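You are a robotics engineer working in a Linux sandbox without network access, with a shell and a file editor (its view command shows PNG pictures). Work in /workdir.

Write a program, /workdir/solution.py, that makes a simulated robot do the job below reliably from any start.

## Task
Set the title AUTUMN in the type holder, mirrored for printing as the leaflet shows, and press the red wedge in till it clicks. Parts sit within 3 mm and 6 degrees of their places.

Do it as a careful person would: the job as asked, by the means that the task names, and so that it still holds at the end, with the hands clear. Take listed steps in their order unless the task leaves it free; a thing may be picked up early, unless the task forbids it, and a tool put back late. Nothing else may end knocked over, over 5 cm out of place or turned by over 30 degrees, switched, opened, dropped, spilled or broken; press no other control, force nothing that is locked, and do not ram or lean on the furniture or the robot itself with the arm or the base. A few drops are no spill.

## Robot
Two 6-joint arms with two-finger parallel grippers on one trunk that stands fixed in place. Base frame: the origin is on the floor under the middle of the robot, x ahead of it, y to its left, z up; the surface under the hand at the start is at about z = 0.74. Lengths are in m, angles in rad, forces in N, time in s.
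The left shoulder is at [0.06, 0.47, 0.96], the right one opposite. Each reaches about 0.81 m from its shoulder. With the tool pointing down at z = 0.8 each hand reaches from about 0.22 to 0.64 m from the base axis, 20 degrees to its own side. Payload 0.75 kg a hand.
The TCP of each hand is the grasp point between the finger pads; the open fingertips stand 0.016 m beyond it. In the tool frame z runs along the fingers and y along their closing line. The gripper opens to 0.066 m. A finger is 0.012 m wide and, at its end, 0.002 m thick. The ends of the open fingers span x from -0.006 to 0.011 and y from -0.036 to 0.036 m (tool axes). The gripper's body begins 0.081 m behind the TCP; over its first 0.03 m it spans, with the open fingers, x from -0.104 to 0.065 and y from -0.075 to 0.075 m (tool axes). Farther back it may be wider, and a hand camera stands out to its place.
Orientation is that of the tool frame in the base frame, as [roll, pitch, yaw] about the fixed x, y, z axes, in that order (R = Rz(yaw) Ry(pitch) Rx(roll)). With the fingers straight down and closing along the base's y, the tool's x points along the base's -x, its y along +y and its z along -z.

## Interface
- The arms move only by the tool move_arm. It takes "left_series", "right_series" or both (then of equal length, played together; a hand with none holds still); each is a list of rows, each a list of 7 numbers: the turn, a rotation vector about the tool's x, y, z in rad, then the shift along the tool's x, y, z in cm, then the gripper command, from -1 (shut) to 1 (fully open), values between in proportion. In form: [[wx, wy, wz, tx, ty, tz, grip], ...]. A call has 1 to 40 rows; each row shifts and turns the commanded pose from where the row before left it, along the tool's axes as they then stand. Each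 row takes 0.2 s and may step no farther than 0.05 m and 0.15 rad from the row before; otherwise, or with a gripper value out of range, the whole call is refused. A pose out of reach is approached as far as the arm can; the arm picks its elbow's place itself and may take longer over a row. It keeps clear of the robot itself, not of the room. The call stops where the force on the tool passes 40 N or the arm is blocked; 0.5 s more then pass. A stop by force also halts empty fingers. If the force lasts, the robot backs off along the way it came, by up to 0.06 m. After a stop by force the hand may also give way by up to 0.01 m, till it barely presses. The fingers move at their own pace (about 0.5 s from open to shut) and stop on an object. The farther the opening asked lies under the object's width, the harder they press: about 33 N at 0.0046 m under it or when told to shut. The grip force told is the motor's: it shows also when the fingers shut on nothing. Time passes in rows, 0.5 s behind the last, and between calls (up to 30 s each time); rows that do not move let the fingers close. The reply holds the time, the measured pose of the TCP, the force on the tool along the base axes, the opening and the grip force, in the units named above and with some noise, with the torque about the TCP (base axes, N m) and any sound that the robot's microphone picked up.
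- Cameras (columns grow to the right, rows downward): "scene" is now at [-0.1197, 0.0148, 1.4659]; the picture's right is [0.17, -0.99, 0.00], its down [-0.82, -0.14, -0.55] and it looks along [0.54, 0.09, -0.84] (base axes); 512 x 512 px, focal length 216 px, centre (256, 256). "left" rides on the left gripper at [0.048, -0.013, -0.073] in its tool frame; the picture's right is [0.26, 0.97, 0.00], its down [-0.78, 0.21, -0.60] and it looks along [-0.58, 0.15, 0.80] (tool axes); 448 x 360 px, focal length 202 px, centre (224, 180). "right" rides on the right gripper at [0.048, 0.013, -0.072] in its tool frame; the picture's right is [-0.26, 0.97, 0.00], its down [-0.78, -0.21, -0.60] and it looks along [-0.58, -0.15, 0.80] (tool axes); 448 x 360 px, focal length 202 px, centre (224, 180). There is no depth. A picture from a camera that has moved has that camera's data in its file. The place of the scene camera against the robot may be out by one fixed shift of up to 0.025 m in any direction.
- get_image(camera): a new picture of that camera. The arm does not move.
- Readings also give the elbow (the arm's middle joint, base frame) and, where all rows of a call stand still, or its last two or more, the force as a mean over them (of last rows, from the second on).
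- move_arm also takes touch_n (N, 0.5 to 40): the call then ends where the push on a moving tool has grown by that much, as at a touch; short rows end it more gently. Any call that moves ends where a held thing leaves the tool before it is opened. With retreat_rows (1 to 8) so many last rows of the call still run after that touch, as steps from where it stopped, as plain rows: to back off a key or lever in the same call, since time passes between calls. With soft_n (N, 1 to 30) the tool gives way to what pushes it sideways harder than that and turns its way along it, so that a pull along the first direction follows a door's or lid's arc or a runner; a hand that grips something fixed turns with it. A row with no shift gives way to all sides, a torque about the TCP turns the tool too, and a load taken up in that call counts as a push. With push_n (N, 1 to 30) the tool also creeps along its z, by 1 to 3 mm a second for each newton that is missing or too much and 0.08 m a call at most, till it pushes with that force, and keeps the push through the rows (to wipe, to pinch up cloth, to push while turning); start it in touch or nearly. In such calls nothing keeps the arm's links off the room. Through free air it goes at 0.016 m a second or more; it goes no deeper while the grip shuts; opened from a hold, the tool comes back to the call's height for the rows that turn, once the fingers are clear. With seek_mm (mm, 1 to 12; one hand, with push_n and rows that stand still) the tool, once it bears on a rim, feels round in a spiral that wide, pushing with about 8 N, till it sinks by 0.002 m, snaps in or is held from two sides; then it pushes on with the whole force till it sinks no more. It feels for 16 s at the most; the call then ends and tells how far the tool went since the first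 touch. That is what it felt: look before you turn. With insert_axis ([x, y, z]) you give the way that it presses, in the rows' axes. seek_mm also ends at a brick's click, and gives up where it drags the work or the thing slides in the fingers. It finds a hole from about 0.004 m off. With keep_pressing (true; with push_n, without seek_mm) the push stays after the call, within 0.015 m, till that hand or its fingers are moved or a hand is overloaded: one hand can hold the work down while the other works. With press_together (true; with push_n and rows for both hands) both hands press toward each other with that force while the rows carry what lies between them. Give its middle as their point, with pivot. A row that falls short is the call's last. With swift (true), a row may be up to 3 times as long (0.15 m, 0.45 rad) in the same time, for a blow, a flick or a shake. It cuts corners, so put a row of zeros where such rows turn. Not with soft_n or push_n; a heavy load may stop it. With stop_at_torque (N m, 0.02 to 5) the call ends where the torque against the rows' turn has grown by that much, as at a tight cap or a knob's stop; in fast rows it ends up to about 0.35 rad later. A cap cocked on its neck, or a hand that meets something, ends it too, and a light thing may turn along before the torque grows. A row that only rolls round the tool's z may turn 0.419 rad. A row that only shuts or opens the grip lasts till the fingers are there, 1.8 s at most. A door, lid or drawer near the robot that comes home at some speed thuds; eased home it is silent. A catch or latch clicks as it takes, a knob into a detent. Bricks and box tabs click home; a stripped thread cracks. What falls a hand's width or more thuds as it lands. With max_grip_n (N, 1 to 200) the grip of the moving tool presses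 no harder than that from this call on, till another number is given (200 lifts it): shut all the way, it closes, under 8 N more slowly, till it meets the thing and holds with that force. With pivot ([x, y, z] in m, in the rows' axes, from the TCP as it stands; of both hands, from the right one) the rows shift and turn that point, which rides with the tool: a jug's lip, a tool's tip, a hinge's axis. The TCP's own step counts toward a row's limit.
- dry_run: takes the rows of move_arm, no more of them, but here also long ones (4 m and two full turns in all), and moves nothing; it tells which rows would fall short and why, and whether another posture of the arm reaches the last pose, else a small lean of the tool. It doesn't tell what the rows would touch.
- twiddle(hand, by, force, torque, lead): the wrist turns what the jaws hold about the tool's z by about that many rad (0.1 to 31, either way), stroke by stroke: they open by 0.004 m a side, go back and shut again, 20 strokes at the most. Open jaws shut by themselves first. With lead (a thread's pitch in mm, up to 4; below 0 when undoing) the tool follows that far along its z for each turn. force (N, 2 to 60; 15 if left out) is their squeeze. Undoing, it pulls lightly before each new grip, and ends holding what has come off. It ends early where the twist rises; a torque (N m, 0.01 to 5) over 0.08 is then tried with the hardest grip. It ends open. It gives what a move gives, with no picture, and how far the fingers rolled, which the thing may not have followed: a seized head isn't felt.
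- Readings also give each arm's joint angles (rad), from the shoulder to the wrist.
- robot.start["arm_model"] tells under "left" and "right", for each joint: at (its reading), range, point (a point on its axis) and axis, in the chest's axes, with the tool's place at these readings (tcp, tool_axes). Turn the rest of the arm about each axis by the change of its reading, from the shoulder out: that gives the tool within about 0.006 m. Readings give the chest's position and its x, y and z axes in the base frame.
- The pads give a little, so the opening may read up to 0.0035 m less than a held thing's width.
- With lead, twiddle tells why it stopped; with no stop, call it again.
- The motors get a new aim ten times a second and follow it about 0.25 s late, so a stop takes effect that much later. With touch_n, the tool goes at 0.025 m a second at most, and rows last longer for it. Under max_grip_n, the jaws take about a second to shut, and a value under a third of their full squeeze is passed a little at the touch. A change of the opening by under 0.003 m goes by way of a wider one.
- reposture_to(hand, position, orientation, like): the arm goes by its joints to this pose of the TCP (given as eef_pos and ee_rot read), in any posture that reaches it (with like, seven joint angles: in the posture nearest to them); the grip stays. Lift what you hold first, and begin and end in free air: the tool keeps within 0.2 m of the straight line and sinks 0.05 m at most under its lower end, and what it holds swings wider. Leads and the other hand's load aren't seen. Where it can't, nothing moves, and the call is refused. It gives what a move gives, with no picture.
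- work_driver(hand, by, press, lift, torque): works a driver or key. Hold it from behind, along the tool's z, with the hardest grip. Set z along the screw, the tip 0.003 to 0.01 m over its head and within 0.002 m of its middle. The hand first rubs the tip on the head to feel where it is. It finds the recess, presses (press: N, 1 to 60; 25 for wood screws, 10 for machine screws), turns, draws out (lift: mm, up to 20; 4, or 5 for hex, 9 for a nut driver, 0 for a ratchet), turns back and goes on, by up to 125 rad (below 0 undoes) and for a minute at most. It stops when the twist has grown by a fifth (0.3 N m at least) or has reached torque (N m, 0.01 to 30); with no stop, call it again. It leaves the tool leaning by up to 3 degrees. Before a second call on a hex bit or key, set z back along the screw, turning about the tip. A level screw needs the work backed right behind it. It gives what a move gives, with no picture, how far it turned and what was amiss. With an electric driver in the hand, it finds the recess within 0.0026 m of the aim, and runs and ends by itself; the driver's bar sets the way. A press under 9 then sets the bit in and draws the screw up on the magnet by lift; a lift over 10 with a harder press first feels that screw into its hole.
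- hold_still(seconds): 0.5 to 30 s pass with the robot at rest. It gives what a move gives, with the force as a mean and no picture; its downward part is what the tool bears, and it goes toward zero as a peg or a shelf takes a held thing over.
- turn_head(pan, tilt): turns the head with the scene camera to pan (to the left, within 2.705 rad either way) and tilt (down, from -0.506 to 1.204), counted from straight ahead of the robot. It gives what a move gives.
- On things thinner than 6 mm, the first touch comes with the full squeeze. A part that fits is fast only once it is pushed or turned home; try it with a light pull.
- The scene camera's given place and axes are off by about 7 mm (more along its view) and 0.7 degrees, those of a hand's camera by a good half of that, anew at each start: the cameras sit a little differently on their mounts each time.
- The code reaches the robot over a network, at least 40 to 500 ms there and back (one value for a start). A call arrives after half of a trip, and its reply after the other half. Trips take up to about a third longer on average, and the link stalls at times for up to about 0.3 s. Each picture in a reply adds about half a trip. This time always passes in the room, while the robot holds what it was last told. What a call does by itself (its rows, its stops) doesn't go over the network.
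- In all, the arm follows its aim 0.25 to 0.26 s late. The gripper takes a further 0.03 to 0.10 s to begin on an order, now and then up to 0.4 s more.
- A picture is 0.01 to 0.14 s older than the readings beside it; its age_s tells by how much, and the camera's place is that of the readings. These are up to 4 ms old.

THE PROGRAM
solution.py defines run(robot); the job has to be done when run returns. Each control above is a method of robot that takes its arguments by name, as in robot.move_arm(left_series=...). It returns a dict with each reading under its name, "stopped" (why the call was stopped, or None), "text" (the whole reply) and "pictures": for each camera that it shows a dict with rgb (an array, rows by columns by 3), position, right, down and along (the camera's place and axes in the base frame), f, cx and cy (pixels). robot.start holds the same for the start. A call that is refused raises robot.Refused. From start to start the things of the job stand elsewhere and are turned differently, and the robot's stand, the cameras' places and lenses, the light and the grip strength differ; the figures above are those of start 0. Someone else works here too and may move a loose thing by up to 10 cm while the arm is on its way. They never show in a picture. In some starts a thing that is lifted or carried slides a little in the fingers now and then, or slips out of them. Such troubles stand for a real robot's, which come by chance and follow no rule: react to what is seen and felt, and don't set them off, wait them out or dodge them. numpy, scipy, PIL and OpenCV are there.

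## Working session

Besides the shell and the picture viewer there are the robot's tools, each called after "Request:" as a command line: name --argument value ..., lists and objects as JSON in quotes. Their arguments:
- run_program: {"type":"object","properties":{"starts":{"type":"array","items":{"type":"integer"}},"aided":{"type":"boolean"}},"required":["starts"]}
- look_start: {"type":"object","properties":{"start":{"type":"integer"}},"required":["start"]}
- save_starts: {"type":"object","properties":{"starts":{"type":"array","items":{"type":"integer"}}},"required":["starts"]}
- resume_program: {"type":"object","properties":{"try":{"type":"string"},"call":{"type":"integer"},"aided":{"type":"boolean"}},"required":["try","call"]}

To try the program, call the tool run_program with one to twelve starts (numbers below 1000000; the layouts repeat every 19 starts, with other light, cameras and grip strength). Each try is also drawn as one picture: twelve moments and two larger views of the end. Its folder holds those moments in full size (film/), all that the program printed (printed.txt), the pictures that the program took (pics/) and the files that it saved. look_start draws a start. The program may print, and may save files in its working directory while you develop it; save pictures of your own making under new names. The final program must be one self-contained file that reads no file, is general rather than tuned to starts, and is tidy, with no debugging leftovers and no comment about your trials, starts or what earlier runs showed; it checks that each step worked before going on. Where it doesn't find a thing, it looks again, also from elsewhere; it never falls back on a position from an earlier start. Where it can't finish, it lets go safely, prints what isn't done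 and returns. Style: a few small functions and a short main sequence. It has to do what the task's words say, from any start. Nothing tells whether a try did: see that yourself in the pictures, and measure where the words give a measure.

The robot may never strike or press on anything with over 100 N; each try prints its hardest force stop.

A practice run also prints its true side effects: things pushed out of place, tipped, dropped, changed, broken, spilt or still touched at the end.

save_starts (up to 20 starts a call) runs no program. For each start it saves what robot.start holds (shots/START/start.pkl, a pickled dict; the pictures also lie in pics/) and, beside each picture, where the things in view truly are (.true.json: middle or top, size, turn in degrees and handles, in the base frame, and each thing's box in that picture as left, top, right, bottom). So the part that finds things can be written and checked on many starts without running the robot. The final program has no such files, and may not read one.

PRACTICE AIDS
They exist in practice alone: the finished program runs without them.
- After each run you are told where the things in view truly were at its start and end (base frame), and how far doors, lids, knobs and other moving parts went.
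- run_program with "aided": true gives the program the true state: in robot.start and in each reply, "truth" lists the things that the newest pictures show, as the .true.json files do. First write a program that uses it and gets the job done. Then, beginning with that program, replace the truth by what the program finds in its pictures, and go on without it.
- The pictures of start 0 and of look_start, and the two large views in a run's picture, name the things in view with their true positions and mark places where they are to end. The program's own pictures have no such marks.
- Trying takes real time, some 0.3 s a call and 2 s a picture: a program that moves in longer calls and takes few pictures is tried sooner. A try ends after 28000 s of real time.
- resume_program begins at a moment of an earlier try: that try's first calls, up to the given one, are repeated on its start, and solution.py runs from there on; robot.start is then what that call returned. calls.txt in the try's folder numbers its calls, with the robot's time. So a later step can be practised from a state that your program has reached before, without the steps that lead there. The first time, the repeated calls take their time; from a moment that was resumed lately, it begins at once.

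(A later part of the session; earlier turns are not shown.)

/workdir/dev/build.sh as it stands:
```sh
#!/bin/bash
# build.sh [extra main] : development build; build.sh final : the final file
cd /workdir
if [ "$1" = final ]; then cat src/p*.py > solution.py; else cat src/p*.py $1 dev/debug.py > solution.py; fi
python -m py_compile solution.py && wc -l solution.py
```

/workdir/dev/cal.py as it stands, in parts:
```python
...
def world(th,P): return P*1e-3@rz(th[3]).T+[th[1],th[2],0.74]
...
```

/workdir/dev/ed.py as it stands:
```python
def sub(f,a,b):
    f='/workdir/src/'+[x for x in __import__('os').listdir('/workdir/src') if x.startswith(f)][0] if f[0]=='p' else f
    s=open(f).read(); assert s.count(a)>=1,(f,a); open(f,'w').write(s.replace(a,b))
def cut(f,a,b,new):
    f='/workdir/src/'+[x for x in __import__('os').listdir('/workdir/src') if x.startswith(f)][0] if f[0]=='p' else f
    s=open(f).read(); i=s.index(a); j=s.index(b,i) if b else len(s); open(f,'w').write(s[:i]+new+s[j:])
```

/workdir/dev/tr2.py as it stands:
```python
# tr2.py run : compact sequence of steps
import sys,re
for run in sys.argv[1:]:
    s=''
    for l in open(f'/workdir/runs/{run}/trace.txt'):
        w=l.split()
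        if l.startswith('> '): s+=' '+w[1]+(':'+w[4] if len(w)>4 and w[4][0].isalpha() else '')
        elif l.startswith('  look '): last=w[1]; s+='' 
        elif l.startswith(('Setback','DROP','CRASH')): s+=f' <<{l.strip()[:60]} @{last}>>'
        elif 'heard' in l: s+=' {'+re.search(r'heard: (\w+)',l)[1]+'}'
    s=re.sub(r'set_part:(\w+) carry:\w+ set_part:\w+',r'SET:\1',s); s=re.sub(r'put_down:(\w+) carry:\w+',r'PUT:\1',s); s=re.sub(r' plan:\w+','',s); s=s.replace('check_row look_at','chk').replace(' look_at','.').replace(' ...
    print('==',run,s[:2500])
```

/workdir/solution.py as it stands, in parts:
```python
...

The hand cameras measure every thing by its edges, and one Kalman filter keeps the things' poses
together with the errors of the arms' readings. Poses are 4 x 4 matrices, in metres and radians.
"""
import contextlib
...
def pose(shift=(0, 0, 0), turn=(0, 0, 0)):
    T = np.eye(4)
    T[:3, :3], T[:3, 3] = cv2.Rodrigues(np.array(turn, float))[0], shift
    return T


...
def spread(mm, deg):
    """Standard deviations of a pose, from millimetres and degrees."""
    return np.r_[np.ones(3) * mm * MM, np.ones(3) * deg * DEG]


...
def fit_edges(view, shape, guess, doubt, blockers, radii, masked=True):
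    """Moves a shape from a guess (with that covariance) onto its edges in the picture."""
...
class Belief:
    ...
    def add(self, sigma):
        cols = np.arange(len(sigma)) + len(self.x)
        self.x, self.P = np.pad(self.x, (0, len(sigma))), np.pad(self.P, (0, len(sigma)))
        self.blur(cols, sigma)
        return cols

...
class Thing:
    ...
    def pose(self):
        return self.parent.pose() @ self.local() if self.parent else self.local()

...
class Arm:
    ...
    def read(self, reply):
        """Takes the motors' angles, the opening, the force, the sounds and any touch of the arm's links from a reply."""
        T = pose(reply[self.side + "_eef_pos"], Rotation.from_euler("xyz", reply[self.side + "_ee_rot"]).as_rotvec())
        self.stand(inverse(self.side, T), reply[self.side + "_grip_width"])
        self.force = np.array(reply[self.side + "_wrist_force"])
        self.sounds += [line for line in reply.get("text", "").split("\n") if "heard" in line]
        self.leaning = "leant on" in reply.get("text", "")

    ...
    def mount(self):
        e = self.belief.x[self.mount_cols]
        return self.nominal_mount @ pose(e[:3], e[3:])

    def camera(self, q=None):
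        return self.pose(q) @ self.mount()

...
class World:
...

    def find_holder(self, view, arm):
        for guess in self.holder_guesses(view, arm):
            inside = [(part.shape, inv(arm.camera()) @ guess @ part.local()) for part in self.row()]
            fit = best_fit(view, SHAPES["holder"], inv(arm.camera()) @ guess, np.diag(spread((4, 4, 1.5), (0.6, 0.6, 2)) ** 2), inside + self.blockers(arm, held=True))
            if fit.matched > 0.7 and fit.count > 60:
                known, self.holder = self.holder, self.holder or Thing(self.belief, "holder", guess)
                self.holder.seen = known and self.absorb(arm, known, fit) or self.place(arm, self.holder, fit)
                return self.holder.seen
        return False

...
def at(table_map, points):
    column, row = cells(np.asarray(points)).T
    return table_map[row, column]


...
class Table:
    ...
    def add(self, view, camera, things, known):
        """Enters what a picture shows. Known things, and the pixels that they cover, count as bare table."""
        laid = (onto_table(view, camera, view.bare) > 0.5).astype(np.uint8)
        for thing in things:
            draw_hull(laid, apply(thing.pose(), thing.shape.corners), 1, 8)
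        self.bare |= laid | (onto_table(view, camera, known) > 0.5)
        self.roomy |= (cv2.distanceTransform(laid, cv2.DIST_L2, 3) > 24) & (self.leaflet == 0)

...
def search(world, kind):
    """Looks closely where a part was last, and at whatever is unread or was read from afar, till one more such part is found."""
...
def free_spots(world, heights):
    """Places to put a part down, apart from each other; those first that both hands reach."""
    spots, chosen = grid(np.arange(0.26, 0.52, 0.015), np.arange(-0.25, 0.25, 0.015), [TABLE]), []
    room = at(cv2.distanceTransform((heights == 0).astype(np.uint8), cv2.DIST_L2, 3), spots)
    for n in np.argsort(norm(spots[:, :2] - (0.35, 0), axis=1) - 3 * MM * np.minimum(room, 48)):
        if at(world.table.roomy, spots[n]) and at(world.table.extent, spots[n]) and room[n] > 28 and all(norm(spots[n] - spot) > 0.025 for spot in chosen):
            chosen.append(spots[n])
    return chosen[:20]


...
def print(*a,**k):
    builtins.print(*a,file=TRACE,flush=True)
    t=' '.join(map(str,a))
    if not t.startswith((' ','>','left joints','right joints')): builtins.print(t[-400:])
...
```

Request:
run_program --starts '[2019,2020,2021,2022,2023,2024,2025,2026,2027,2028]' --aided true

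```text
start 2019: the program ran to its end; ended at 695 s after 342 calls; force stops 0; side effects: none; picture: runs/025_start2019/film.png
truly, at the start (base frame, m): type holder middle [0.523, 0.05, 0.753], turned -91.0 degrees; letter-a type block middle [0.428, 0.189, 0.752], turned -151.0 degrees; letter-u type block middle [0.489, -0.244, 0.752], turned -170.0 degrees; letter-t type block middle [0.493, -0.092, 0.752], turned 85.0 degrees; letter-u type block middle [0.378, 0.127, 0.752], turned 122.0 degrees; letter-m type block middle [0.461, -0.145, 0.752], turned 72.0 degrees; letter-n type block middle [0.359, 0.05, 0.752], turned 85.0 degrees; locking wedge middle [0.547, -0.09, 0.75], turned -103.0 degrees; letter-w type block middle [0.376, -0.017, 0.752], turned -86.0 degrees; letter-v type block middle [0.431, 0.045, 0.752], turned -95.0 degrees; stove pillar middle [0.396, -0.331, 0.773], turned -90.0 degrees; stove pillar middle [0.396, -0.377, 0.773], turned -90.0 degrees; stove pillar middle [0.396, -0.423, 0.773], turned -90.0 degrees; pillar rack middle [0.396, -0.4, 0.746], turned -90.0 degrees; seal handle middle [0.396, -0.469, 0.777], turned -90.0 degrees; tealight middle [0.536, -0.375, 0.747], turned -90.0 degrees
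truly, at the end (base frame, m): type holder middle [0.522, 0.05, 0.753], turned -90.0 degrees; letter-a type block middle [0.522, -0.021, 0.766], turned -90.0 degrees; letter-u type block middle [0.522, 0.047, 0.766], turned -90.0 degrees; letter-t type block middle [0.522, 0.025, 0.766], turned -90.0 degrees; letter-u type block middle [0.522, 0.003, 0.766], turned -90.0 degrees; letter-m type block middle [0.522, 0.074, 0.766], turned -90.0 degrees; letter-n type block middle [0.523, 0.103, 0.766], turned -90.0 degrees; locking wedge middle [0.522, 0.125, 0.764], turned 88.0 degrees; stove pillar middle [0.396, -0.331, 0.773], turned -90.0 degrees; stove pillar middle [0.396, -0.377, 0.773], turned -90.0 degrees; stove pillar middle [0.396, -0.423, 0.773], turned -90.0 degrees; seal handle middle [0.396, -0.469, 0.777], turned -90.0 degrees; pillar rack middle [0.396, -0.4, 0.746], turned -90.0 degrees; square seal head middle [0.411, -0.55, 0.75], turned -78.0 degrees; tealight middle [0.536, -0.375, 0.747], turned -90.0 degrees; sealing set board middle [0.516, -0.525, 0.747], turned -90.0 degrees
!! call 334 ['heard: snap']
AUTUMN is set and the wedge has clicked in.
latched True row AUTUMNw done: calls 342 looks 75 real 843s

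start 2020: the program ran to its end; ended at 468 s after 245 calls; force stops 0; side effects: none; picture: runs/025_start2020/film.png
truly, at the start (base frame, m): type holder middle [0.444, 0.094, 0.753], turned -88.0 degrees; letter-a type block middle [0.341, 0.198, 0.752], turned 145.0 degrees; letter-u type block middle [0.329, 0.0, 0.752], turned 155.0 degrees; letter-t type block middle [0.424, -0.118, 0.752], turned 152.0 degrees; letter-u type block middle [0.499, 0.29, 0.752], turned 112.0 degrees; letter-m type block middle [0.351, -0.097, 0.752], turned 115.0 degrees; letter-n type block middle [0.37, 0.252, 0.752], turned 33.0 degrees; locking wedge middle [0.43, 0.243, 0.75], turned -152.0 degrees; letter-w type block middle [0.326, 0.083, 0.752], turned -86.0 degrees; door lever middle [0.606, 0.561, 1.021], turned to -0.0 degrees (shut 0.0, open 40.0); letter-v type block middle [0.381, 0.145, 0.752], turned -95.0 degrees; stove pillar middle [0.346, -0.231, 0.773], turned -90.0 degrees; type leaflet middle [0.627, 0.046, 0.873], turned -90.0 degrees; stove pillar middle [0.346, -0.277, 0.773], turned -90.0 degrees; pillar rack middle [0.346, -0.3, 0.746], turned -90.0 degrees; stove pillar middle [0.346, -0.323, 0.773], turned -90.0 degrees
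truly, at the end (base frame, m): type holder middle [0.444, 0.094, 0.753], turned -88.0 degrees; letter-a type block middle [0.447, 0.024, 0.766], turned -88.0 degrees; letter-u type block middle [0.446, 0.048, 0.766], turned -88.0 degrees; letter-t type block middle [0.445, 0.07, 0.766], turned -88.0 degrees; letter-u type block middle [0.444, 0.091, 0.766], turned -88.0 degrees; letter-m type block middle [0.443, 0.118, 0.766], turned -88.0 degrees; letter-n type block middle [0.442, 0.148, 0.766], turned -87.0 degrees; locking wedge middle [0.441, 0.17, 0.764], turned 94.0 degrees; seal handle middle [0.346, -0.369, 0.777], turned -90.0 degrees; stove pillar middle [0.346, -0.323, 0.773], turned -90.0 degrees; stove pillar middle [0.346, -0.277, 0.773], turned -90.0 degrees; pillar rack middle [0.346, -0.3, 0.746], turned -90.0 degrees; stove pillar middle [0.346, -0.231, 0.773], turned -90.0 degrees; square seal head middle [0.361, -0.45, 0.75], turned -78.0 degrees; melting spoon middle [0.326, -0.564, 0.748], turned -90.0 degrees; sealing set board middle [0.466, -0.425, 0.747], turned -90.0 degrees
truly, parts that move: door lever turns from 0 (shut) to 40 (open) degrees: -0 at the start, -0 to -0 on the way, -0 at the end
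!! call 237 ['heard: snap']
AUTUMN is set and the wedge has clicked in.
latched True row AUTUMNw done: calls 245 looks 61 real 611s

start 2021: the program ran to its end; ended at 566 s after 297 calls; force stops 0; side effects: none; picture: runs/025_start2021/film.png
truly, at the start (base frame, m): type holder middle [0.477, 0.039, 0.753], turned -103.0 degrees; letter-a type block middle [0.296, 0.1, 0.752], turned -161.0 degrees; letter-u type block middle [0.474, -0.196, 0.752], turned -35.0 degrees; letter-t type block middle [0.472, -0.12, 0.752], turned -102.0 degrees; letter-u type block middle [0.36, -0.105, 0.752], turned 43.0 degrees; letter-m type block middle [0.304, -0.043, 0.752], turned -38.0 degrees; letter-n type block middle [0.379, 0.023, 0.752], turned -48.0 degrees; locking wedge middle [0.442, 0.193, 0.75], turned -93.0 degrees; letter-v type block middle [0.381, 0.095, 0.752], turned -95.0 degrees; letter-w type block middle [0.326, 0.033, 0.752], turned -86.0 degrees; stove pillar middle [0.346, -0.281, 0.773], turned -90.0 degrees; stove pillar middle [0.346, -0.327, 0.773], turned -90.0 degrees; type leaflet middle [0.645, 0.055, 0.873], turned -90.0 degrees; stove pillar middle [0.346, -0.373, 0.773], turned -90.0 degrees; pillar rack middle [0.346, -0.35, 0.746], turned -90.0 degrees; seal handle middle [0.346, -0.419, 0.777], turned -90.0 degrees
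truly, at the end (base frame, m): type holder middle [0.477, 0.039, 0.753], turned -103.0 degrees; letter-a type block middle [0.461, -0.029, 0.766], turned -103.0 degrees; letter-u type block middle [0.477, 0.037, 0.766], turned -103.0 degrees; letter-t type block middle [0.471, 0.016, 0.766], turned -103.0 degrees; letter-u type block middle [0.466, -0.006, 0.766], turned -103.0 degrees; letter-m type block middle [0.483, 0.063, 0.766], turned -103.0 degrees; letter-n type block middle [0.49, 0.091, 0.766], turned -103.0 degrees; seal handle middle [0.346, -0.419, 0.777], turned -90.0 degrees; stove pillar middle [0.346, -0.373, 0.773], turned -90.0 degrees; stove pillar middle [0.346, -0.327, 0.773], turned -90.0 degrees; stove pillar middle [0.346, -0.281, 0.773], turned -90.0 degrees; pillar rack middle [0.346, -0.35, 0.746], turned -90.0 degrees; square seal head middle [0.361, -0.5, 0.75], turned -78.0 degrees; tealight middle [0.486, -0.325, 0.747], turned -90.0 degrees; sealing set board middle [0.466, -0.475, 0.747], turned -90.0 degrees; melting spoon middle [0.326, -0.614, 0.748], turned -90.0 degrees
truly, parts that move: door lever turns from 0 (shut) to 40 (open) degrees: -0 at the start, -0 to -0 on the way, -0 at the end
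Setback: the A isn't where it was.
!! call 288 ['heard: snap']
AUTUMN is set and the wedge has clicked in.
latched True row AUTUMNw done: calls 297 looks 71 real 717s

start 2022: the program ran to its end; ended at 620 s after 328 calls; force stops 0; side effects: none; picture: runs/025_start2022/film.png
truly, at the start (base frame, m): type holder middle [0.479, -0.117, 0.753], turned -99.0 degrees; letter-a type block middle [0.294, 0.111, 0.752], turned -6.0 degrees; letter-u type block middle [0.33, -0.254, 0.752], turned -68.0 degrees; letter-t type block middle [0.392, 0.037, 0.752], turned 29.0 degrees; letter-u type block middle [0.462, 0.084, 0.752], turned 126.0 degrees; letter-m type block middle [0.436, -0.313, 0.752], turned 16.0 degrees; letter-n type block middle [0.343, 0.03, 0.752], turned 1.0 degrees; locking wedge middle [0.42, 0.117, 0.75], turned -174.0 degrees; letter-v type block middle [0.381, -0.055, 0.752], turned -95.0 degrees; letter-w type block middle [0.326, -0.117, 0.752], turned -86.0 degrees; door lever middle [0.606, 0.361, 1.021], turned to -0.0 degrees (shut 0.0, open 40.0); stove pillar middle [0.346, -0.431, 0.773], turned -90.0 degrees; type leaflet middle [0.645, -0.095, 0.873], turned -90.0 degrees; stove pillar middle [0.346, -0.477, 0.773], turned -90.0 degrees
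truly, at the end (base frame, m): type holder middle [0.479, -0.117, 0.753], turned -99.0 degrees; letter-a type block middle [0.468, -0.187, 0.766], turned -99.0 degrees; letter-u type block middle [0.472, -0.163, 0.766], turned -99.0 degrees; letter-t type block middle [0.476, -0.141, 0.766], turned -99.0 degrees; letter-u type block middle [0.479, -0.119, 0.766], turned -99.0 degrees; letter-m type block middle [0.483, -0.093, 0.766], turned -99.0 degrees; letter-n type block middle [0.488, -0.063, 0.766], turned -99.0 degrees; locking wedge middle [0.491, -0.042, 0.764], turned 81.0 degrees; stove pillar middle [0.346, -0.431, 0.773], turned -90.0 degrees; stove pillar middle [0.346, -0.477, 0.773], turned -90.0 degrees; stove pillar middle [0.346, -0.523, 0.773], turned -90.0 degrees; pillar rack middle [0.346, -0.5, 0.746], turned -90.0 degrees; seal handle middle [0.346, -0.569, 0.777], turned -90.0 degrees; tealight middle [0.486, -0.475, 0.747], turned -90.0 degrees; letter-w type block middle [0.326, -0.117, 0.752], turned -86.0 degrees; door lever middle [0.606, 0.361, 1.021], turned to -0.0 degrees (shut 0.0, open 40.0)
truly, parts that move: door lever turns from 0 (shut) to 40 (open) degrees: -0 at the start, -0 to -0 on the way, -0 at the end; door turns from 0 (shut) to 100 (open) degrees: 0 at the start, 0 to 0 on the way, 0 at the end
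!! call 323 ['heard: snap']
AUTUMN is set and the wedge has clicked in.
latched True row AUTUMNw done: calls 328 looks 70 real 764s

start 2023: the program ran to its end; ended at 582 s after 284 calls; force stops 0; side effects: none; picture: runs/025_start2023/film.png
truly, at the start (base frame, m): type holder middle [0.476, 0.063, 0.753], turned -76.0 degrees; letter-a type block middle [0.381, 0.027, 0.752], turned -50.0 degrees; letter-u type block middle [0.306, -0.113, 0.752], turned -17.0 degrees; letter-t type block middle [0.411, -0.125, 0.752], turned -36.0 degrees; letter-u type block middle [0.441, 0.201, 0.752], turned 75.0 degrees; letter-m type block middle [0.461, -0.088, 0.752], turned -3.0 degrees; letter-n type block middle [0.379, 0.237, 0.752], turned -166.0 degrees; locking wedge middle [0.451, 0.263, 0.75], turned 173.0 degrees; door lever middle [0.606, 0.511, 1.021], turned to -0.0 degrees (shut 0.0, open 40.0); letter-w type block middle [0.326, 0.033, 0.752], turned -86.0 degrees; stove pillar middle [0.346, -0.281, 0.773], turned -90.0 degrees; letter-v type block middle [0.381, 0.095, 0.752], turned -95.0 degrees; stove pillar middle [0.346, -0.327, 0.773], turned -90.0 degrees; type leaflet middle [0.645, 0.055, 0.873], turned -90.0 degrees; pillar rack middle [0.346, -0.35, 0.746], turned -90.0 degrees; stove pillar middle [0.346, -0.373, 0.773], turned -90.0 degrees
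truly, at the end (base frame, m): type holder middle [0.476, 0.063, 0.753], turned -76.0 degrees; letter-a type block middle [0.494, -0.005, 0.766], turned -75.0 degrees; letter-u type block middle [0.476, 0.061, 0.766], turned -75.0 degrees; letter-t type block middle [0.482, 0.04, 0.766], turned -75.0 degrees; letter-u type block middle [0.488, 0.018, 0.766], turned -75.0 degrees; letter-m type block middle [0.47, 0.087, 0.766], turned -75.0 degrees; letter-n type block middle [0.463, 0.115, 0.766], turned -75.0 degrees; locking wedge middle [0.457, 0.137, 0.764], turned -75.0 degrees; seal handle middle [0.346, -0.419, 0.777], turned -90.0 degrees; stove pillar middle [0.346, -0.373, 0.773], turned -90.0 degrees; stove pillar middle [0.346, -0.327, 0.773], turned -90.0 degrees; stove pillar middle [0.346, -0.281, 0.773], turned -90.0 degrees; pillar rack middle [0.346, -0.35, 0.746], turned -90.0 degrees; square seal head middle [0.361, -0.5, 0.75], turned -78.0 degrees; tealight middle [0.486, -0.325, 0.747], turned -90.0 degrees; sealing set board middle [0.466, -0.475, 0.747], turned -90.0 degrees
truly, parts that move: door lever turns from 0 (shut) to 40 (open) degrees: -0 at the start, -0 to -0 on the way, -0 at the end
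!! call 276 ['heard: snap']
AUTUMN is set and the wedge has clicked in.
latched True row AUTUMNw done: calls 284 looks 68 real 717s

start 2024: the program ran to its end; ended at 683 s after 355 calls; force stops 0; side effects: none; picture: runs/025_start2024/film.png
truly, at the start (base frame, m): type holder middle [0.511, -0.025, 0.753], turned -89.0 degrees; letter-a type block middle [0.485, 0.223, 0.752], turned 70.0 degrees; letter-u type block middle [0.471, 0.162, 0.752], turned -15.0 degrees; letter-t type block middle [0.361, 0.261, 0.752], turned -69.0 degrees; letter-u type block middle [0.535, 0.248, 0.752], turned -169.0 degrees; letter-m type block middle [0.51, -0.19, 0.752], turned -176.0 degrees; letter-n type block middle [0.41, 0.146, 0.752], turned 121.0 degrees; locking wedge middle [0.415, -0.058, 0.75], turned -173.0 degrees; letter-v type block middle [0.431, 0.095, 0.752], turned -95.0 degrees; letter-w type block middle [0.376, 0.033, 0.752], turned -86.0 degrees; stove pillar middle [0.396, -0.281, 0.773], turned -90.0 degrees; stove pillar middle [0.396, -0.327, 0.773], turned -90.0 degrees; type leaflet middle [0.689, 0.047, 0.873], turned -92.0 degrees; stove pillar middle [0.396, -0.373, 0.773], turned -90.0 degrees; pillar rack middle [0.396, -0.35, 0.746], turned -90.0 degrees; tealight middle [0.536, -0.325, 0.747], turned -90.0 degrees
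truly, at the end (base frame, m): type holder middle [0.511, -0.024, 0.753], turned -89.0 degrees; letter-a type block middle [0.513, -0.095, 0.766], turned -89.0 degrees; letter-u type block middle [0.512, -0.071, 0.766], turned -89.0 degrees; letter-t type block middle [0.512, -0.049, 0.766], turned -89.0 degrees; letter-u type block middle [0.512, -0.027, 0.766], turned -89.0 degrees; letter-m type block middle [0.511, 0.0, 0.766], turned -89.0 degrees; letter-n type block middle [0.511, 0.029, 0.766], turned -89.0 degrees; locking wedge middle [0.51, 0.051, 0.764], turned 90.0 degrees; seal handle middle [0.396, -0.419, 0.777], turned -90.0 degrees; stove pillar middle [0.396, -0.373, 0.773], turned -90.0 degrees; stove pillar middle [0.396, -0.327, 0.773], turned -90.0 degrees; stove pillar middle [0.396, -0.281, 0.773], turned -90.0 degrees; pillar rack middle [0.396, -0.35, 0.746], turned -90.0 degrees; square seal head middle [0.411, -0.5, 0.75], turned -78.0 degrees; melting spoon middle [0.376, -0.614, 0.748], turned -90.0 degrees; tealight middle [0.536, -0.325, 0.747], turned -90.0 degrees
!! call 349 ['heard: snap']
AUTUMN is set and the wedge has clicked in.
latched True row AUTUMNw done: calls 355 looks 75 real 797s

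start 2025: the program ran to its end; ended at 811 s after 372 calls; force stops 0; side effects: none; picture: runs/025_start2025/film.png
truly, at the start (base frame, m): type holder middle [0.519, 0.04, 0.753], turned -81.0 degrees; letter-a type block middle [0.407, 0.096, 0.752], turned -2.0 degrees; letter-u type block middle [0.419, -0.094, 0.752], turned 70.0 degrees; letter-t type block middle [0.375, -0.154, 0.752], turned -62.0 degrees; letter-u type block middle [0.506, -0.099, 0.752], turned -162.0 degrees; letter-m type block middle [0.368, -0.218, 0.752], turned -142.0 degrees; letter-n type block middle [0.429, 0.146, 0.752], turned 32.0 degrees; locking wedge middle [0.354, -0.105, 0.75], turned 95.0 degrees; letter-w type block middle [0.376, -0.017, 0.752], turned -86.0 degrees; letter-v type block middle [0.431, 0.045, 0.752], turned -95.0 degrees; stove pillar middle [0.396, -0.331, 0.773], turned -90.0 degrees; stove pillar middle [0.396, -0.377, 0.773], turned -90.0 degrees; pillar rack middle [0.396, -0.4, 0.746], turned -90.0 degrees; stove pillar middle [0.396, -0.423, 0.773], turned -90.0 degrees; type leaflet middle [0.691, 0.024, 0.873], turned -92.0 degrees; tealight middle [0.536, -0.375, 0.747], turned -90.0 degrees
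truly, at the end (base frame, m): type holder middle [0.52, 0.039, 0.753], turned -80.0 degrees; letter-a type block middle [0.532, -0.031, 0.766], turned -80.0 degrees; letter-u type block middle [0.528, -0.007, 0.766], turned -80.0 degrees; letter-t type block middle [0.525, 0.015, 0.766], turned -80.0 degrees; letter-u type block middle [0.521, 0.036, 0.766], turned -80.0 degrees; letter-m type block middle [0.516, 0.063, 0.766], turned -80.0 degrees; letter-n type block middle [0.511, 0.091, 0.766], turned -80.0 degrees; locking wedge middle [0.507, 0.113, 0.764], turned 100.0 degrees; stove pillar middle [0.396, -0.377, 0.773], turned -90.0 degrees; stove pillar middle [0.396, -0.331, 0.773], turned -90.0 degrees; stove pillar middle [0.396, -0.423, 0.773], turned -90.0 degrees; seal handle middle [0.396, -0.469, 0.777], turned -90.0 degrees; pillar rack middle [0.396, -0.4, 0.746], turned -90.0 degrees; tealight middle [0.536, -0.375, 0.747], turned -90.0 degrees; sealing set board middle [0.516, -0.525, 0.747], turned -90.0 degrees; melting spoon middle [0.376, -0.664, 0.748], turned -90.0 degrees
truly, parts that move: door lever turns from 0 (shut) to 40 (open) degrees: -0 at the start, -0 to -0 on the way, -0 at the end
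!! call 362 ['heard: snap']
AUTUMN is set and the wedge has clicked in.
latched True row AUTUMNw done: calls 372 looks 75 real 933s

start 2026: the program ran to its end; ended at 568 s after 284 calls; force stops 0; side effects: none; picture: runs/025_start2026/film.png
truly, at the start (base frame, m): type holder middle [0.48, 0.098, 0.753], turned -95.0 degrees; letter-a type block middle [0.324, 0.2, 0.752], turned 65.0 degrees; letter-u type block middle [0.303, -0.101, 0.752], turned -32.0 degrees; letter-t type block middle [0.402, 0.01, 0.752], turned -142.0 degrees; letter-u type block middle [0.435, -0.223, 0.752], turned -16.0 degrees; letter-m type block middle [0.449, -0.158, 0.752], turned 115.0 degrees; letter-n type block middle [0.455, 0.246, 0.752], turned 82.0 degrees; locking wedge middle [0.336, 0.278, 0.75], turned 147.0 degrees; letter-v type block middle [0.381, 0.095, 0.752], turned -95.0 degrees; stove pillar middle [0.346, -0.281, 0.773], turned -90.0 degrees; letter-w type block middle [0.326, 0.033, 0.752], turned -86.0 degrees; stove pillar middle [0.346, -0.327, 0.773], turned -90.0 degrees; stove pillar middle [0.346, -0.373, 0.773], turned -90.0 degrees; pillar rack middle [0.346, -0.35, 0.746], turned -90.0 degrees; type leaflet middle [0.639, 0.057, 0.873], turned -89.0 degrees; tealight middle [0.486, -0.325, 0.747], turned -90.0 degrees
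truly, at the end (base frame, m): type holder middle [0.48, 0.098, 0.753], turned -95.0 degrees; letter-a type block middle [0.474, 0.028, 0.766], turned -95.0 degrees; letter-u type block middle [0.477, 0.052, 0.766], turned -95.0 degrees; letter-t type block middle [0.478, 0.074, 0.766], turned -95.0 degrees; letter-u type block middle [0.48, 0.095, 0.766], turned -95.0 degrees; letter-m type block middle [0.482, 0.122, 0.766], turned -95.0 degrees; letter-n type block middle [0.485, 0.151, 0.766], turned -95.0 degrees; seal handle middle [0.346, -0.419, 0.777], turned -90.0 degrees; stove pillar middle [0.346, -0.373, 0.773], turned -90.0 degrees; stove pillar middle [0.346, -0.327, 0.773], turned -90.0 degrees; stove pillar middle [0.346, -0.281, 0.773], turned -90.0 degrees; pillar rack middle [0.346, -0.35, 0.746], turned -90.0 degrees; square seal head middle [0.361, -0.5, 0.75], turned -78.0 degrees; tealight middle [0.486, -0.325, 0.747], turned -90.0 degrees; sealing set board middle [0.466, -0.475, 0.747], turned -90.0 degrees; melting spoon middle [0.326, -0.614, 0.748], turned -90.0 degrees
!! call 275 ['heard: snap']
AUTUMN is set and the wedge has clicked in.
latched True row AUTUMNw done: calls 284 looks 66 real 725s

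start 2027: the program ran to its end; ended at 565 s after 298 calls; force stops 0; side effects: none; picture: runs/025_start2027/film.png
truly, at the start (base frame, m): type holder middle [0.475, -0.003, 0.753], turned 72.0 degrees; letter-a type block middle [0.325, 0.179, 0.752], turned 103.0 degrees; letter-u type block middle [0.449, -0.168, 0.752], turned 151.0 degrees; letter-t type block middle [0.364, 0.126, 0.752], turned 51.0 degrees; letter-u type block middle [0.315, 0.072, 0.752], turned 121.0 degrees; letter-m type block middle [0.45, -0.257, 0.752], turned 23.0 degrees; letter-n type block middle [0.43, 0.139, 0.752], turned 165.0 degrees; locking wedge middle [0.363, -0.167, 0.75], turned 161.0 degrees; letter-w type block middle [0.326, -0.067, 0.752], turned -86.0 degrees; stove pillar middle [0.346, -0.381, 0.773], turned -90.0 degrees; letter-v type block middle [0.381, -0.005, 0.752], turned -95.0 degrees; stove pillar middle [0.346, -0.427, 0.773], turned -90.0 degrees; type leaflet middle [0.645, -0.045, 0.873], turned -90.0 degrees; tealight middle [0.486, -0.425, 0.747], turned -90.0 degrees; pillar rack middle [0.346, -0.45, 0.746], turned -90.0 degrees; stove pillar middle [0.346, -0.473, 0.773], turned -90.0 degrees
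truly, at the end (base frame, m): type holder middle [0.475, -0.003, 0.753], turned 72.0 degrees; letter-a type block middle [0.496, 0.064, 0.766], turned 72.0 degrees; letter-u type block middle [0.476, -0.001, 0.766], turned 72.0 degrees; letter-t type block middle [0.483, 0.02, 0.766], turned 72.0 degrees; letter-u type block middle [0.489, 0.041, 0.766], turned 72.0 degrees; letter-m type block middle [0.468, -0.026, 0.766], turned 72.0 degrees; letter-n type block middle [0.459, -0.054, 0.766], turned 72.0 degrees; locking wedge middle [0.452, -0.075, 0.764], turned 72.0 degrees; stove pillar middle [0.346, -0.381, 0.773], turned -90.0 degrees; stove pillar middle [0.346, -0.427, 0.773], turned -90.0 degrees; stove pillar middle [0.346, -0.473, 0.773], turned -90.0 degrees; pillar rack middle [0.346, -0.45, 0.746], turned -90.0 degrees; seal handle middle [0.346, -0.519, 0.777], turned -90.0 degrees; tealight middle [0.486, -0.425, 0.747], turned -90.0 degrees; square seal head middle [0.361, -0.6, 0.75], turned -78.0 degrees; door lever middle [0.606, 0.411, 1.021], turned to -0.0 degrees (shut 0.0, open 40.0)
truly, parts that move: door lever turns from 0 (shut) to 40 (open) degrees: -0 at the start, -0 to -0 on the way, -0 at the end
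Setback: the N isn't where it was.
!! call 292 ['heard: snap']
AUTUMN is set and the wedge has clicked in.
latched True row AUTUMNw done: calls 298 looks 71 real 716s

start 2028: the program ran to its end; ended at 694 s after 336 calls; force stops 0; side effects: none; picture: runs/025_start2028/film.png
truly, at the start (base frame, m): type holder middle [0.518, 0.031, 0.753], turned 74.0 degrees; letter-a type block middle [0.408, 0.177, 0.752], turned 81.0 degrees; letter-u type block middle [0.505, -0.167, 0.752], turned 156.0 degrees; letter-t type block middle [0.348, -0.089, 0.752], turned 6.0 degrees; letter-u type block middle [0.398, -0.093, 0.752], turned -95.0 degrees; letter-m type block middle [0.405, -0.178, 0.752], turned -157.0 degrees; letter-n type block middle [0.352, 0.143, 0.752], turned 113.0 degrees; locking wedge middle [0.452, -0.194, 0.75], turned -9.0 degrees; stove pillar middle [0.396, -0.331, 0.773], turned -90.0 degrees; stove pillar middle [0.396, -0.377, 0.773], turned -90.0 degrees; letter-w type block middle [0.376, -0.017, 0.752], turned -86.0 degrees; stove pillar middle [0.396, -0.423, 0.773], turned -90.0 degrees; pillar rack middle [0.396, -0.4, 0.746], turned -90.0 degrees; letter-v type block middle [0.431, 0.045, 0.752], turned -95.0 degrees; tealight middle [0.536, -0.375, 0.747], turned -90.0 degrees; seal handle middle [0.396, -0.469, 0.777], turned -90.0 degrees
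truly, at the end (base frame, m): type holder middle [0.517, 0.031, 0.753], turned 75.0 degrees; letter-a type block middle [0.536, 0.099, 0.766], turned 75.0 degrees; letter-u type block middle [0.518, 0.033, 0.766], turned 75.0 degrees; letter-t type block middle [0.524, 0.055, 0.766], turned 75.0 degrees; letter-u type block middle [0.53, 0.076, 0.766], turned 75.0 degrees; letter-m type block middle [0.511, 0.007, 0.766], turned 75.0 degrees; letter-n type block middle [0.503, -0.021, 0.766], turned 75.0 degrees; locking wedge middle [0.497, -0.042, 0.764], turned 75.0 degrees; stove pillar middle [0.396, -0.331, 0.773], turned -90.0 degrees; stove pillar middle [0.396, -0.377, 0.773], turned -90.0 degrees; stove pillar middle [0.396, -0.423, 0.773], turned -90.0 degrees; seal handle middle [0.396, -0.469, 0.777], turned -90.0 degrees; pillar rack middle [0.396, -0.4, 0.746], turned -90.0 degrees; tealight middle [0.536, -0.375, 0.747], turned -90.0 degrees; sealing set board middle [0.516, -0.525, 0.747], turned -90.0 degrees; melting spoon middle [0.376, -0.664, 0.748], turned -90.0 degrees
!! call 330 ['heard: snap']
AUTUMN is set and the wedge has clicked in.
latched True row AUTUMNw done: calls 336 looks 74 real 816s
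```

```bash
cd /workdir; cat dev/tend.py; python dev/tend.py $(ls runs | grep ^025) 2>&1 | tail -12; python dev/tr2.py $(ls runs | grep ^025) | cut -c1-420; python dev/t54.py 025 | cut -c1-70; grep -h '^!!' runs/025*/trace.txt | grep -v snap | cut -c1-140 | head -20
```

```text
exec(open('/workdir/dev/rep.py').read())
for run in sys.argv[1:]:
    L=loadlog(run); print(run,[(t['name'][:9],t['yaw'],t.get('tilt')) for t in L['log'][-1]['truth'] if 'wedge' in t['name']])
025_start2019 [('locking w', 88.0, 0)]
025_start2020 [('locking w', 94.0, 0)]
025_start2021 [('locking w', 76.0, 0)]
025_start2022 [('locking w', 81.0, 0)]
025_start2023 [('locking w', -75.0, 0)]
025_start2024 [('locking w', 90.0, 0)]
025_start2025 [('locking w', 100.0, 0)]
025_start2026 []
025_start2027 [('locking w', 72.0, 0)]
025_start2028 [('locking w', 75.0, 0)]
== 025_start2019  survey pick:A SET:A chk pick:U SET:U chk pick:T PUT:T pick:T SET:T chk pick:U PUT:U pick:U SET:U chk pick:M PUT:M pick:M SET:M chk pick:N SET:N chk. pick:wedge PUT:wedge pick:wedge SET:wedge chk press_down:wedge poke {snap} chk. withdraw
== 025_start2020  survey pick:A SET:A chk pick:U SET:U chk pick:T SET:T chk pick:U SET:U chk pick:M SET:M chk pick:N SET:N chk pick:wedge SET:wedge chk. press_down:wedge poke {snap} chk. withdraw
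== 025_start2021  survey pick:A <<the A isn't where it was. @6>> RS check_row pick:A SET:A chk pick:U SET:U chk pick:T SET:T chk pick:U PUT:U pick:U SET:U chk pick:M SET:M chk pick:N SET:N chk pick:wedge SET:wedge chk. press_down:wedge poke {snap} chk. withdraw
== 025_start2022  survey pick:A PUT:A pick:A SET:A chk pick:U SET:U chk pick:T SET:T chk pick:U PUT:U pick:U SET:U chk pick:M SET:M chk pick:N SET:N chk. pick:wedge PUT:wedge pick:wedge SET:wedge chk. press_down:wedge poke {snap} chk withdraw
== 025_start2023  survey pick:A SET:A chk pick:U SET:U chk pick:T PUT:T pick:T SET:T chk pick:U PUT:U pick:U SET:U chk pick:M PUT:M pick:M SET:M chk pick:N SET:N chk pick:wedge SET:wedge chk. press_down:wedge poke {snap} chk. withdraw
== 025_start2024  survey pick:A PUT:A pick:A SET:A chk pick:U PUT:U pick:U SET:U chk pick:T PUT:T pick:T SET:T chk pick:U PUT:U pick:U SET:U chk pick:M SET:M chk. pick:N SET:N chk pick:wedge PUT:wedge pick:wedge SET:wedge chk press_down:wedge poke {snap} chk withdraw
== 025_start2025  survey pick:A SET:A chk pick:U PUT:U pick:U SET:U chk pick:T PUT:T pick:T SET:T chk pick:U PUT:U pick:U SET:U chk pick:M PUT:M pick:M SET:M chk. pick:N SET:N chk. pick:wedge SET:wedge chk. press_down:wedge poke {snap} chk. withdraw
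== 025_start2026  survey pick:A SET:A chk pick:U SET:U chk pick:T SET:T chk pick:U PUT:U pick:U SET:U chk pick:M PUT:M pick:M SET:M chk pick:N SET:N chk. pick:wedge SET:wedge chk. press_down:wedge poke {snap} chk. withdraw
== 025_start2027  survey pick:A SET:A chk pick:U SET:U chk pick:T SET:T chk pick:U SET:U chk pick:M SET:M chk pick:N <<the N isn't where it was. @41>> RS chk. pick:N PUT:N pick:N SET:N chk. pick:wedge SET:wedge chk. press_down:wedge poke {snap} chk withdraw
== 025_start2028  survey pick:A SET:A chk pick:U PUT:U pick:U SET:U chk pick:T PUT:T pick:T SET:T chk pick:U PUT:U pick:U SET:U chk. pick:M SET:M chk. pick:N PUT:N pick:N SET:N chk. pick:wedge SET:wedge chk press_down:wedge poke {snap} chk withdraw
025_start2019 wrist 86 (19, 'left') hand 30 (19, 'left') roomy edge - 
025_start2020 wrist 106 (99, 'left') hand 29 (99, 'left') roomy edge -
025_start2021 wrist 180 (33, 'left') hand 96 (256, 'left') roomy edge 
025_start2022 wrist 126 (137, 'left') hand 44 (262, 'left') roomy edge
025_start2023 wrist 133 (2, 'left') hand 30 (2, 'left') roomy edge - V
025_start2024 wrist 113 (169, 'left') hand 43 (170, 'left') roomy edge
025_start2025 wrist 136 (367, 'left') hand 72 (367, 'left') roomy edge
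025_start2026 wrist 121 (281, 'left') hand 40 (209, 'left') roomy edge
025_start2027 wrist 106 (203, 'left') hand 36 (201, 'left') roomy edge
025_start2028 wrist 125 (94, 'left') hand 63 (94, 'left') roomy edge -
```

```bash
cd /workdir; cat dev/t49.py | head -30; python dev/t49.py $(ls runs | grep ^025) 2>&1 | tail -12; ls runs/025_start2021 | grep -v '^v[0-9]'; cat runs/025_start2021/printed.txt
```

```text
# nearest approach of the hand (and forearm) to the pillars
exec(open('/workdir/dev/rep.py').read())
for run in sys.argv[1:]:
    L=loadlog(run); P=[t['centre'] for e in L['log'][:8] for t in e['truth'] if t['name']=='stove pillar']
    if not P: continue
    P=np.array(max(P,key=lambda c:c[1])); w=restore(L['end'])
    h=[t['centre'] for e in L['log'] for t in e['truth'] if t['name']=='type holder'][-1]; P=P+w.holder.pose()[:3,3]-h
    tops=np.array([(P[0],P[1]-d,z) for d,t in ((0,.801),(.046,.801),(.092,.801),(.138,.81)) for z in np.linspace(0.75,t,6)])
    pts=hand_points(0.05); pts=np.vstack([pts,(pts[:,None]+pts[None,::5]).reshape(-1,3)[::3]/2]); out=[]
    for (c,side,q0,path,q,a0,a1,sag) in L['moves']:
        if side=='left': continue
        a=w.arms[1]; best=1
        for s,e in zip([q0]+path,path):
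            for qq in np.linspace(s,e,int(norm(e-s)/0.06)+2):
                T=a.pose(qq)
                if norm(T[:3,3]-P)<0.25: best=min(best,norm(apply(T,pts)[:,None]-tops,axis=2).min()-0.006)
        out.append((best,c))
    print(run,[(int(b*1e3),c) for b,c in sorted(out)[:4]],flush=True)
025_start2019 [(54, 125), (54, 122), (63, 121), (64, 119)]
025_start2020 [(58, 72), (68, 75), (69, 79), (74, 74)]
025_start2021 [(77, 98), (79, 97), (79, 94), (79, 99)]
025_start2022 [(78, 193), (79, 189), (85, 85), (86, 88)]
025_start2023 [(82, 72), (90, 77), (92, 76), (92, 75)]
025_start2024 [(26, 229), (26, 224), (26, 226), (28, 223)]
025_start2025 [(45, 207), (46, 204), (57, 203), (61, 201)]
025_start2026 [(41, 118), (41, 122), (42, 120), (49, 117)]
025_start2027 [(74, 159), (74, 155), (75, 156), (81, 154)]
025_start2028 [(74, 280), (74, 277), (74, 278), (76, 274)]
calls.txt
film
film.png
log.pkl
map.png
pics
printed.txt
solution.py
trace.txt
Setback: the A isn't where it was.
!! call 288 ['heard: snap']
AUTUMN is set and the wedge has clicked in.
latched True row AUTUMNw done: calls 297 looks 71 real 717s
```

```bash
cd /workdir; dev/build.sh final; python - <<'E'
import ast,re,collections
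src=open('solution.py').read(); tree=ast.parse(src)
words=collections.Counter(re.findall(r'[A-Za-z_]\w*',src))
names=set()
for n in ast.walk(tree):
    if isinstance(n,(ast.FunctionDef,ast.ClassDef)): names.add(n.name)
    if isinstance(n,ast.Name) and isinstance(n.ctx,ast.Store): names.add(n.id)
    if isinstance(n,ast.Attribute) and isinstance(n.ctx,ast.Store): names.add(n.attr)
    if isinstance(n,ast.arg): names.add(n.arg)
    if isinstance(n,ast.alias): names.add((n.asname or n.name).split('.')[0])
print('used once:',[n for n in names if words[n]==1])
for f in ast.walk(tree):
    if isinstance(f,ast.FunctionDef):
        st={n.id for n in ast.walk(f) if isinstance(n,ast.Name) and isinstance(n.ctx,ast.Store)}|{a.arg for a in f.args.args}
        ld={n.id for n in ast.walk(f) if isinstance(n,ast.Name) and isinstance(n.ctx,ast.Load)}
        if st-ld-{'_'}: print('unused in',f.name,st-ld-{'_'})
L=sorted(((f.end_lineno-f.lineno+1,f.name) for f in ast.walk(tree) if isinstance(f,ast.FunctionDef)),reverse=True); print(len(L),L[:8])
for i,l in enumerate(src.split('\n'),1):
    if len(l)>145: print(i,len(l),l.strip()[:170])
print([l for l in src.split('\n') if re.search(r'\bopen\(|truth|pickle|imwrite|print\(|\btrial|\brun \d|start \d',l)])
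E
```

```text
1555 solution.py
used once: []
unused in sample {'self'}
unused in observation {'self'}
162 [(25, 'send'), (25, 'fit_edges'), (24, 'pick'), (23, 'travel'), (22, 'read_part'), (22, 'poke'), (21, 'work'), (21, 'find_edges')]
794 150 fit = max((fit_edges(view, shape, pose(shift) @ guess, doubt, [], (14, 10, 6, 3, 2, 2)) for shift in shifts), key=lambda fit: fit.matched)
818 150 fit = max((fit_edges(view, part.shape, inv(arm.mount()) @ T, doubt, [], (5, 4, 3, 2, 2), False) for T in starts), key=lambda fit: fit.matched)
847 167 fit = best_fit(view, SHAPES["holder"], inv(arm.camera()) @ guess, np.diag(spread((4, 4, 1.5), (0.6, 0.6, 2)) ** 2), inside + self.blockers(arm, held=True))
1245 155 if at(world.table.roomy, spots[n]) and at(world.table.extent, spots[n]) and room[n] > 28 and all(norm(spots[n] - spot) > 0.025 for spot in chosen):
['            print(f"Setback: {trouble}.")', '        print(f"{TITLE} is set and the wedge has clicked in.")', '        print(f"Not done: still to be set: {\', \'.join(missing)}; the wedge isn\'t pressed in.")', '        print("Not done: " + ("the row doesn\'t show as seated." if world.latched() else "the wedge hasn\'t clicked in."))']
```

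```bash
cd /workdir; cat > /tmp/e.py <<'E'
exec(open('dev/ed.py').read())
sub('p6','''            fit = max((fit_edges(view, shape, pose(shift) @ guess, doubt, [], (14, 10, 6, 3, 2, 2)) for shift in shifts), key=lambda fit: fit.matched)
''','''            fits = [fit_edges(view, shape, pose(shift) @ guess, doubt, [], (14, 10, 6, 3, 2, 2)) for shift in shifts]
            fit = max(fits, key=lambda fit: fit.matched)
''')
sub('p6','''        fit = max((fit_edges(view, part.shape, inv(arm.mount()) @ T, doubt, [], (5, 4, 3, 2, 2), False) for T in starts), key=lambda fit: fit.matched)
''','''        fits = [fit_edges(view, part.shape, inv(arm.mount()) @ T, doubt, [], (5, 4, 3, 2, 2), False) for T in starts]
        fit = max(fits, key=lambda fit: fit.matched)
''')
sub('p6','''    def find_holder(self, view, arm):
        for guess in''','''    def find_holder(self, view, arm):
        doubt = np.diag(spread((4, 4, 1.5), (0.6, 0.6, 2)) ** 2)
        for guess in''')
sub('p6','inv(arm.camera()) @ guess, np.diag(spread((4, 4, 1.5), (0.6, 0.6, 2)) ** 2), inside +','inv(arm.camera()) @ guess, doubt, inside +')
sub('p9','''    room = at(cv2.distanceTransform((heights == 0).astype(np.uint8), cv2.DIST_L2, 3), spots)
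''','''    room = at(cv2.distanceTransform((heights == 0).astype(np.uint8), cv2.DIST_L2, 3), spots)
    free = at(world.table.roomy & world.table.extent, spots) & (room > 28)
''')
sub('p9','if at(world.table.roomy, spots[n]) and at(world.table.extent, spots[n]) and room[n] > 28 and all(','if free[n] and all(')
sub('p1','''The hand cameras measure every thing by its edges, and one Kalman filter keeps the things' poses
together with the errors of the arms' readings. Poses are 4 x 4 matrices, in metres and radians.
''','''It surveys the table, sets the blocks one by one from the brass stop on, checks the row after each,
and ends with the wedge; after a setback it surveys anew. The main sequence is at the end of the file.
The hand cameras measure every thing by its edges, and one Kalman filter keeps the things' poses
together with the errors of the arms' readings. Poses are 4 x 4 matrices, in metres and radians.
''')
E
python /tmp/e.py; dev/build.sh final; cp solution.py dev/final_v1.py; md5sum solution.py
python - <<'E'
import numpy as np
rng=np.random.default_rng(); out=[]
for lay in rng.permutation(19):
    out.append(int(rng.integers(300,52000)*19+lay))
print(out)
E
```

```text
1561 solution.py
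8703e82afcae83d71666aa2ce11d7245  solution.py
[361668, 241641, 384170, 619464, 906300, 655802, 158255, 329696, 956850, 854815, 476496, 392822, 705862, 227196, 687212, 172839, 762058, 408264, 570287]
```

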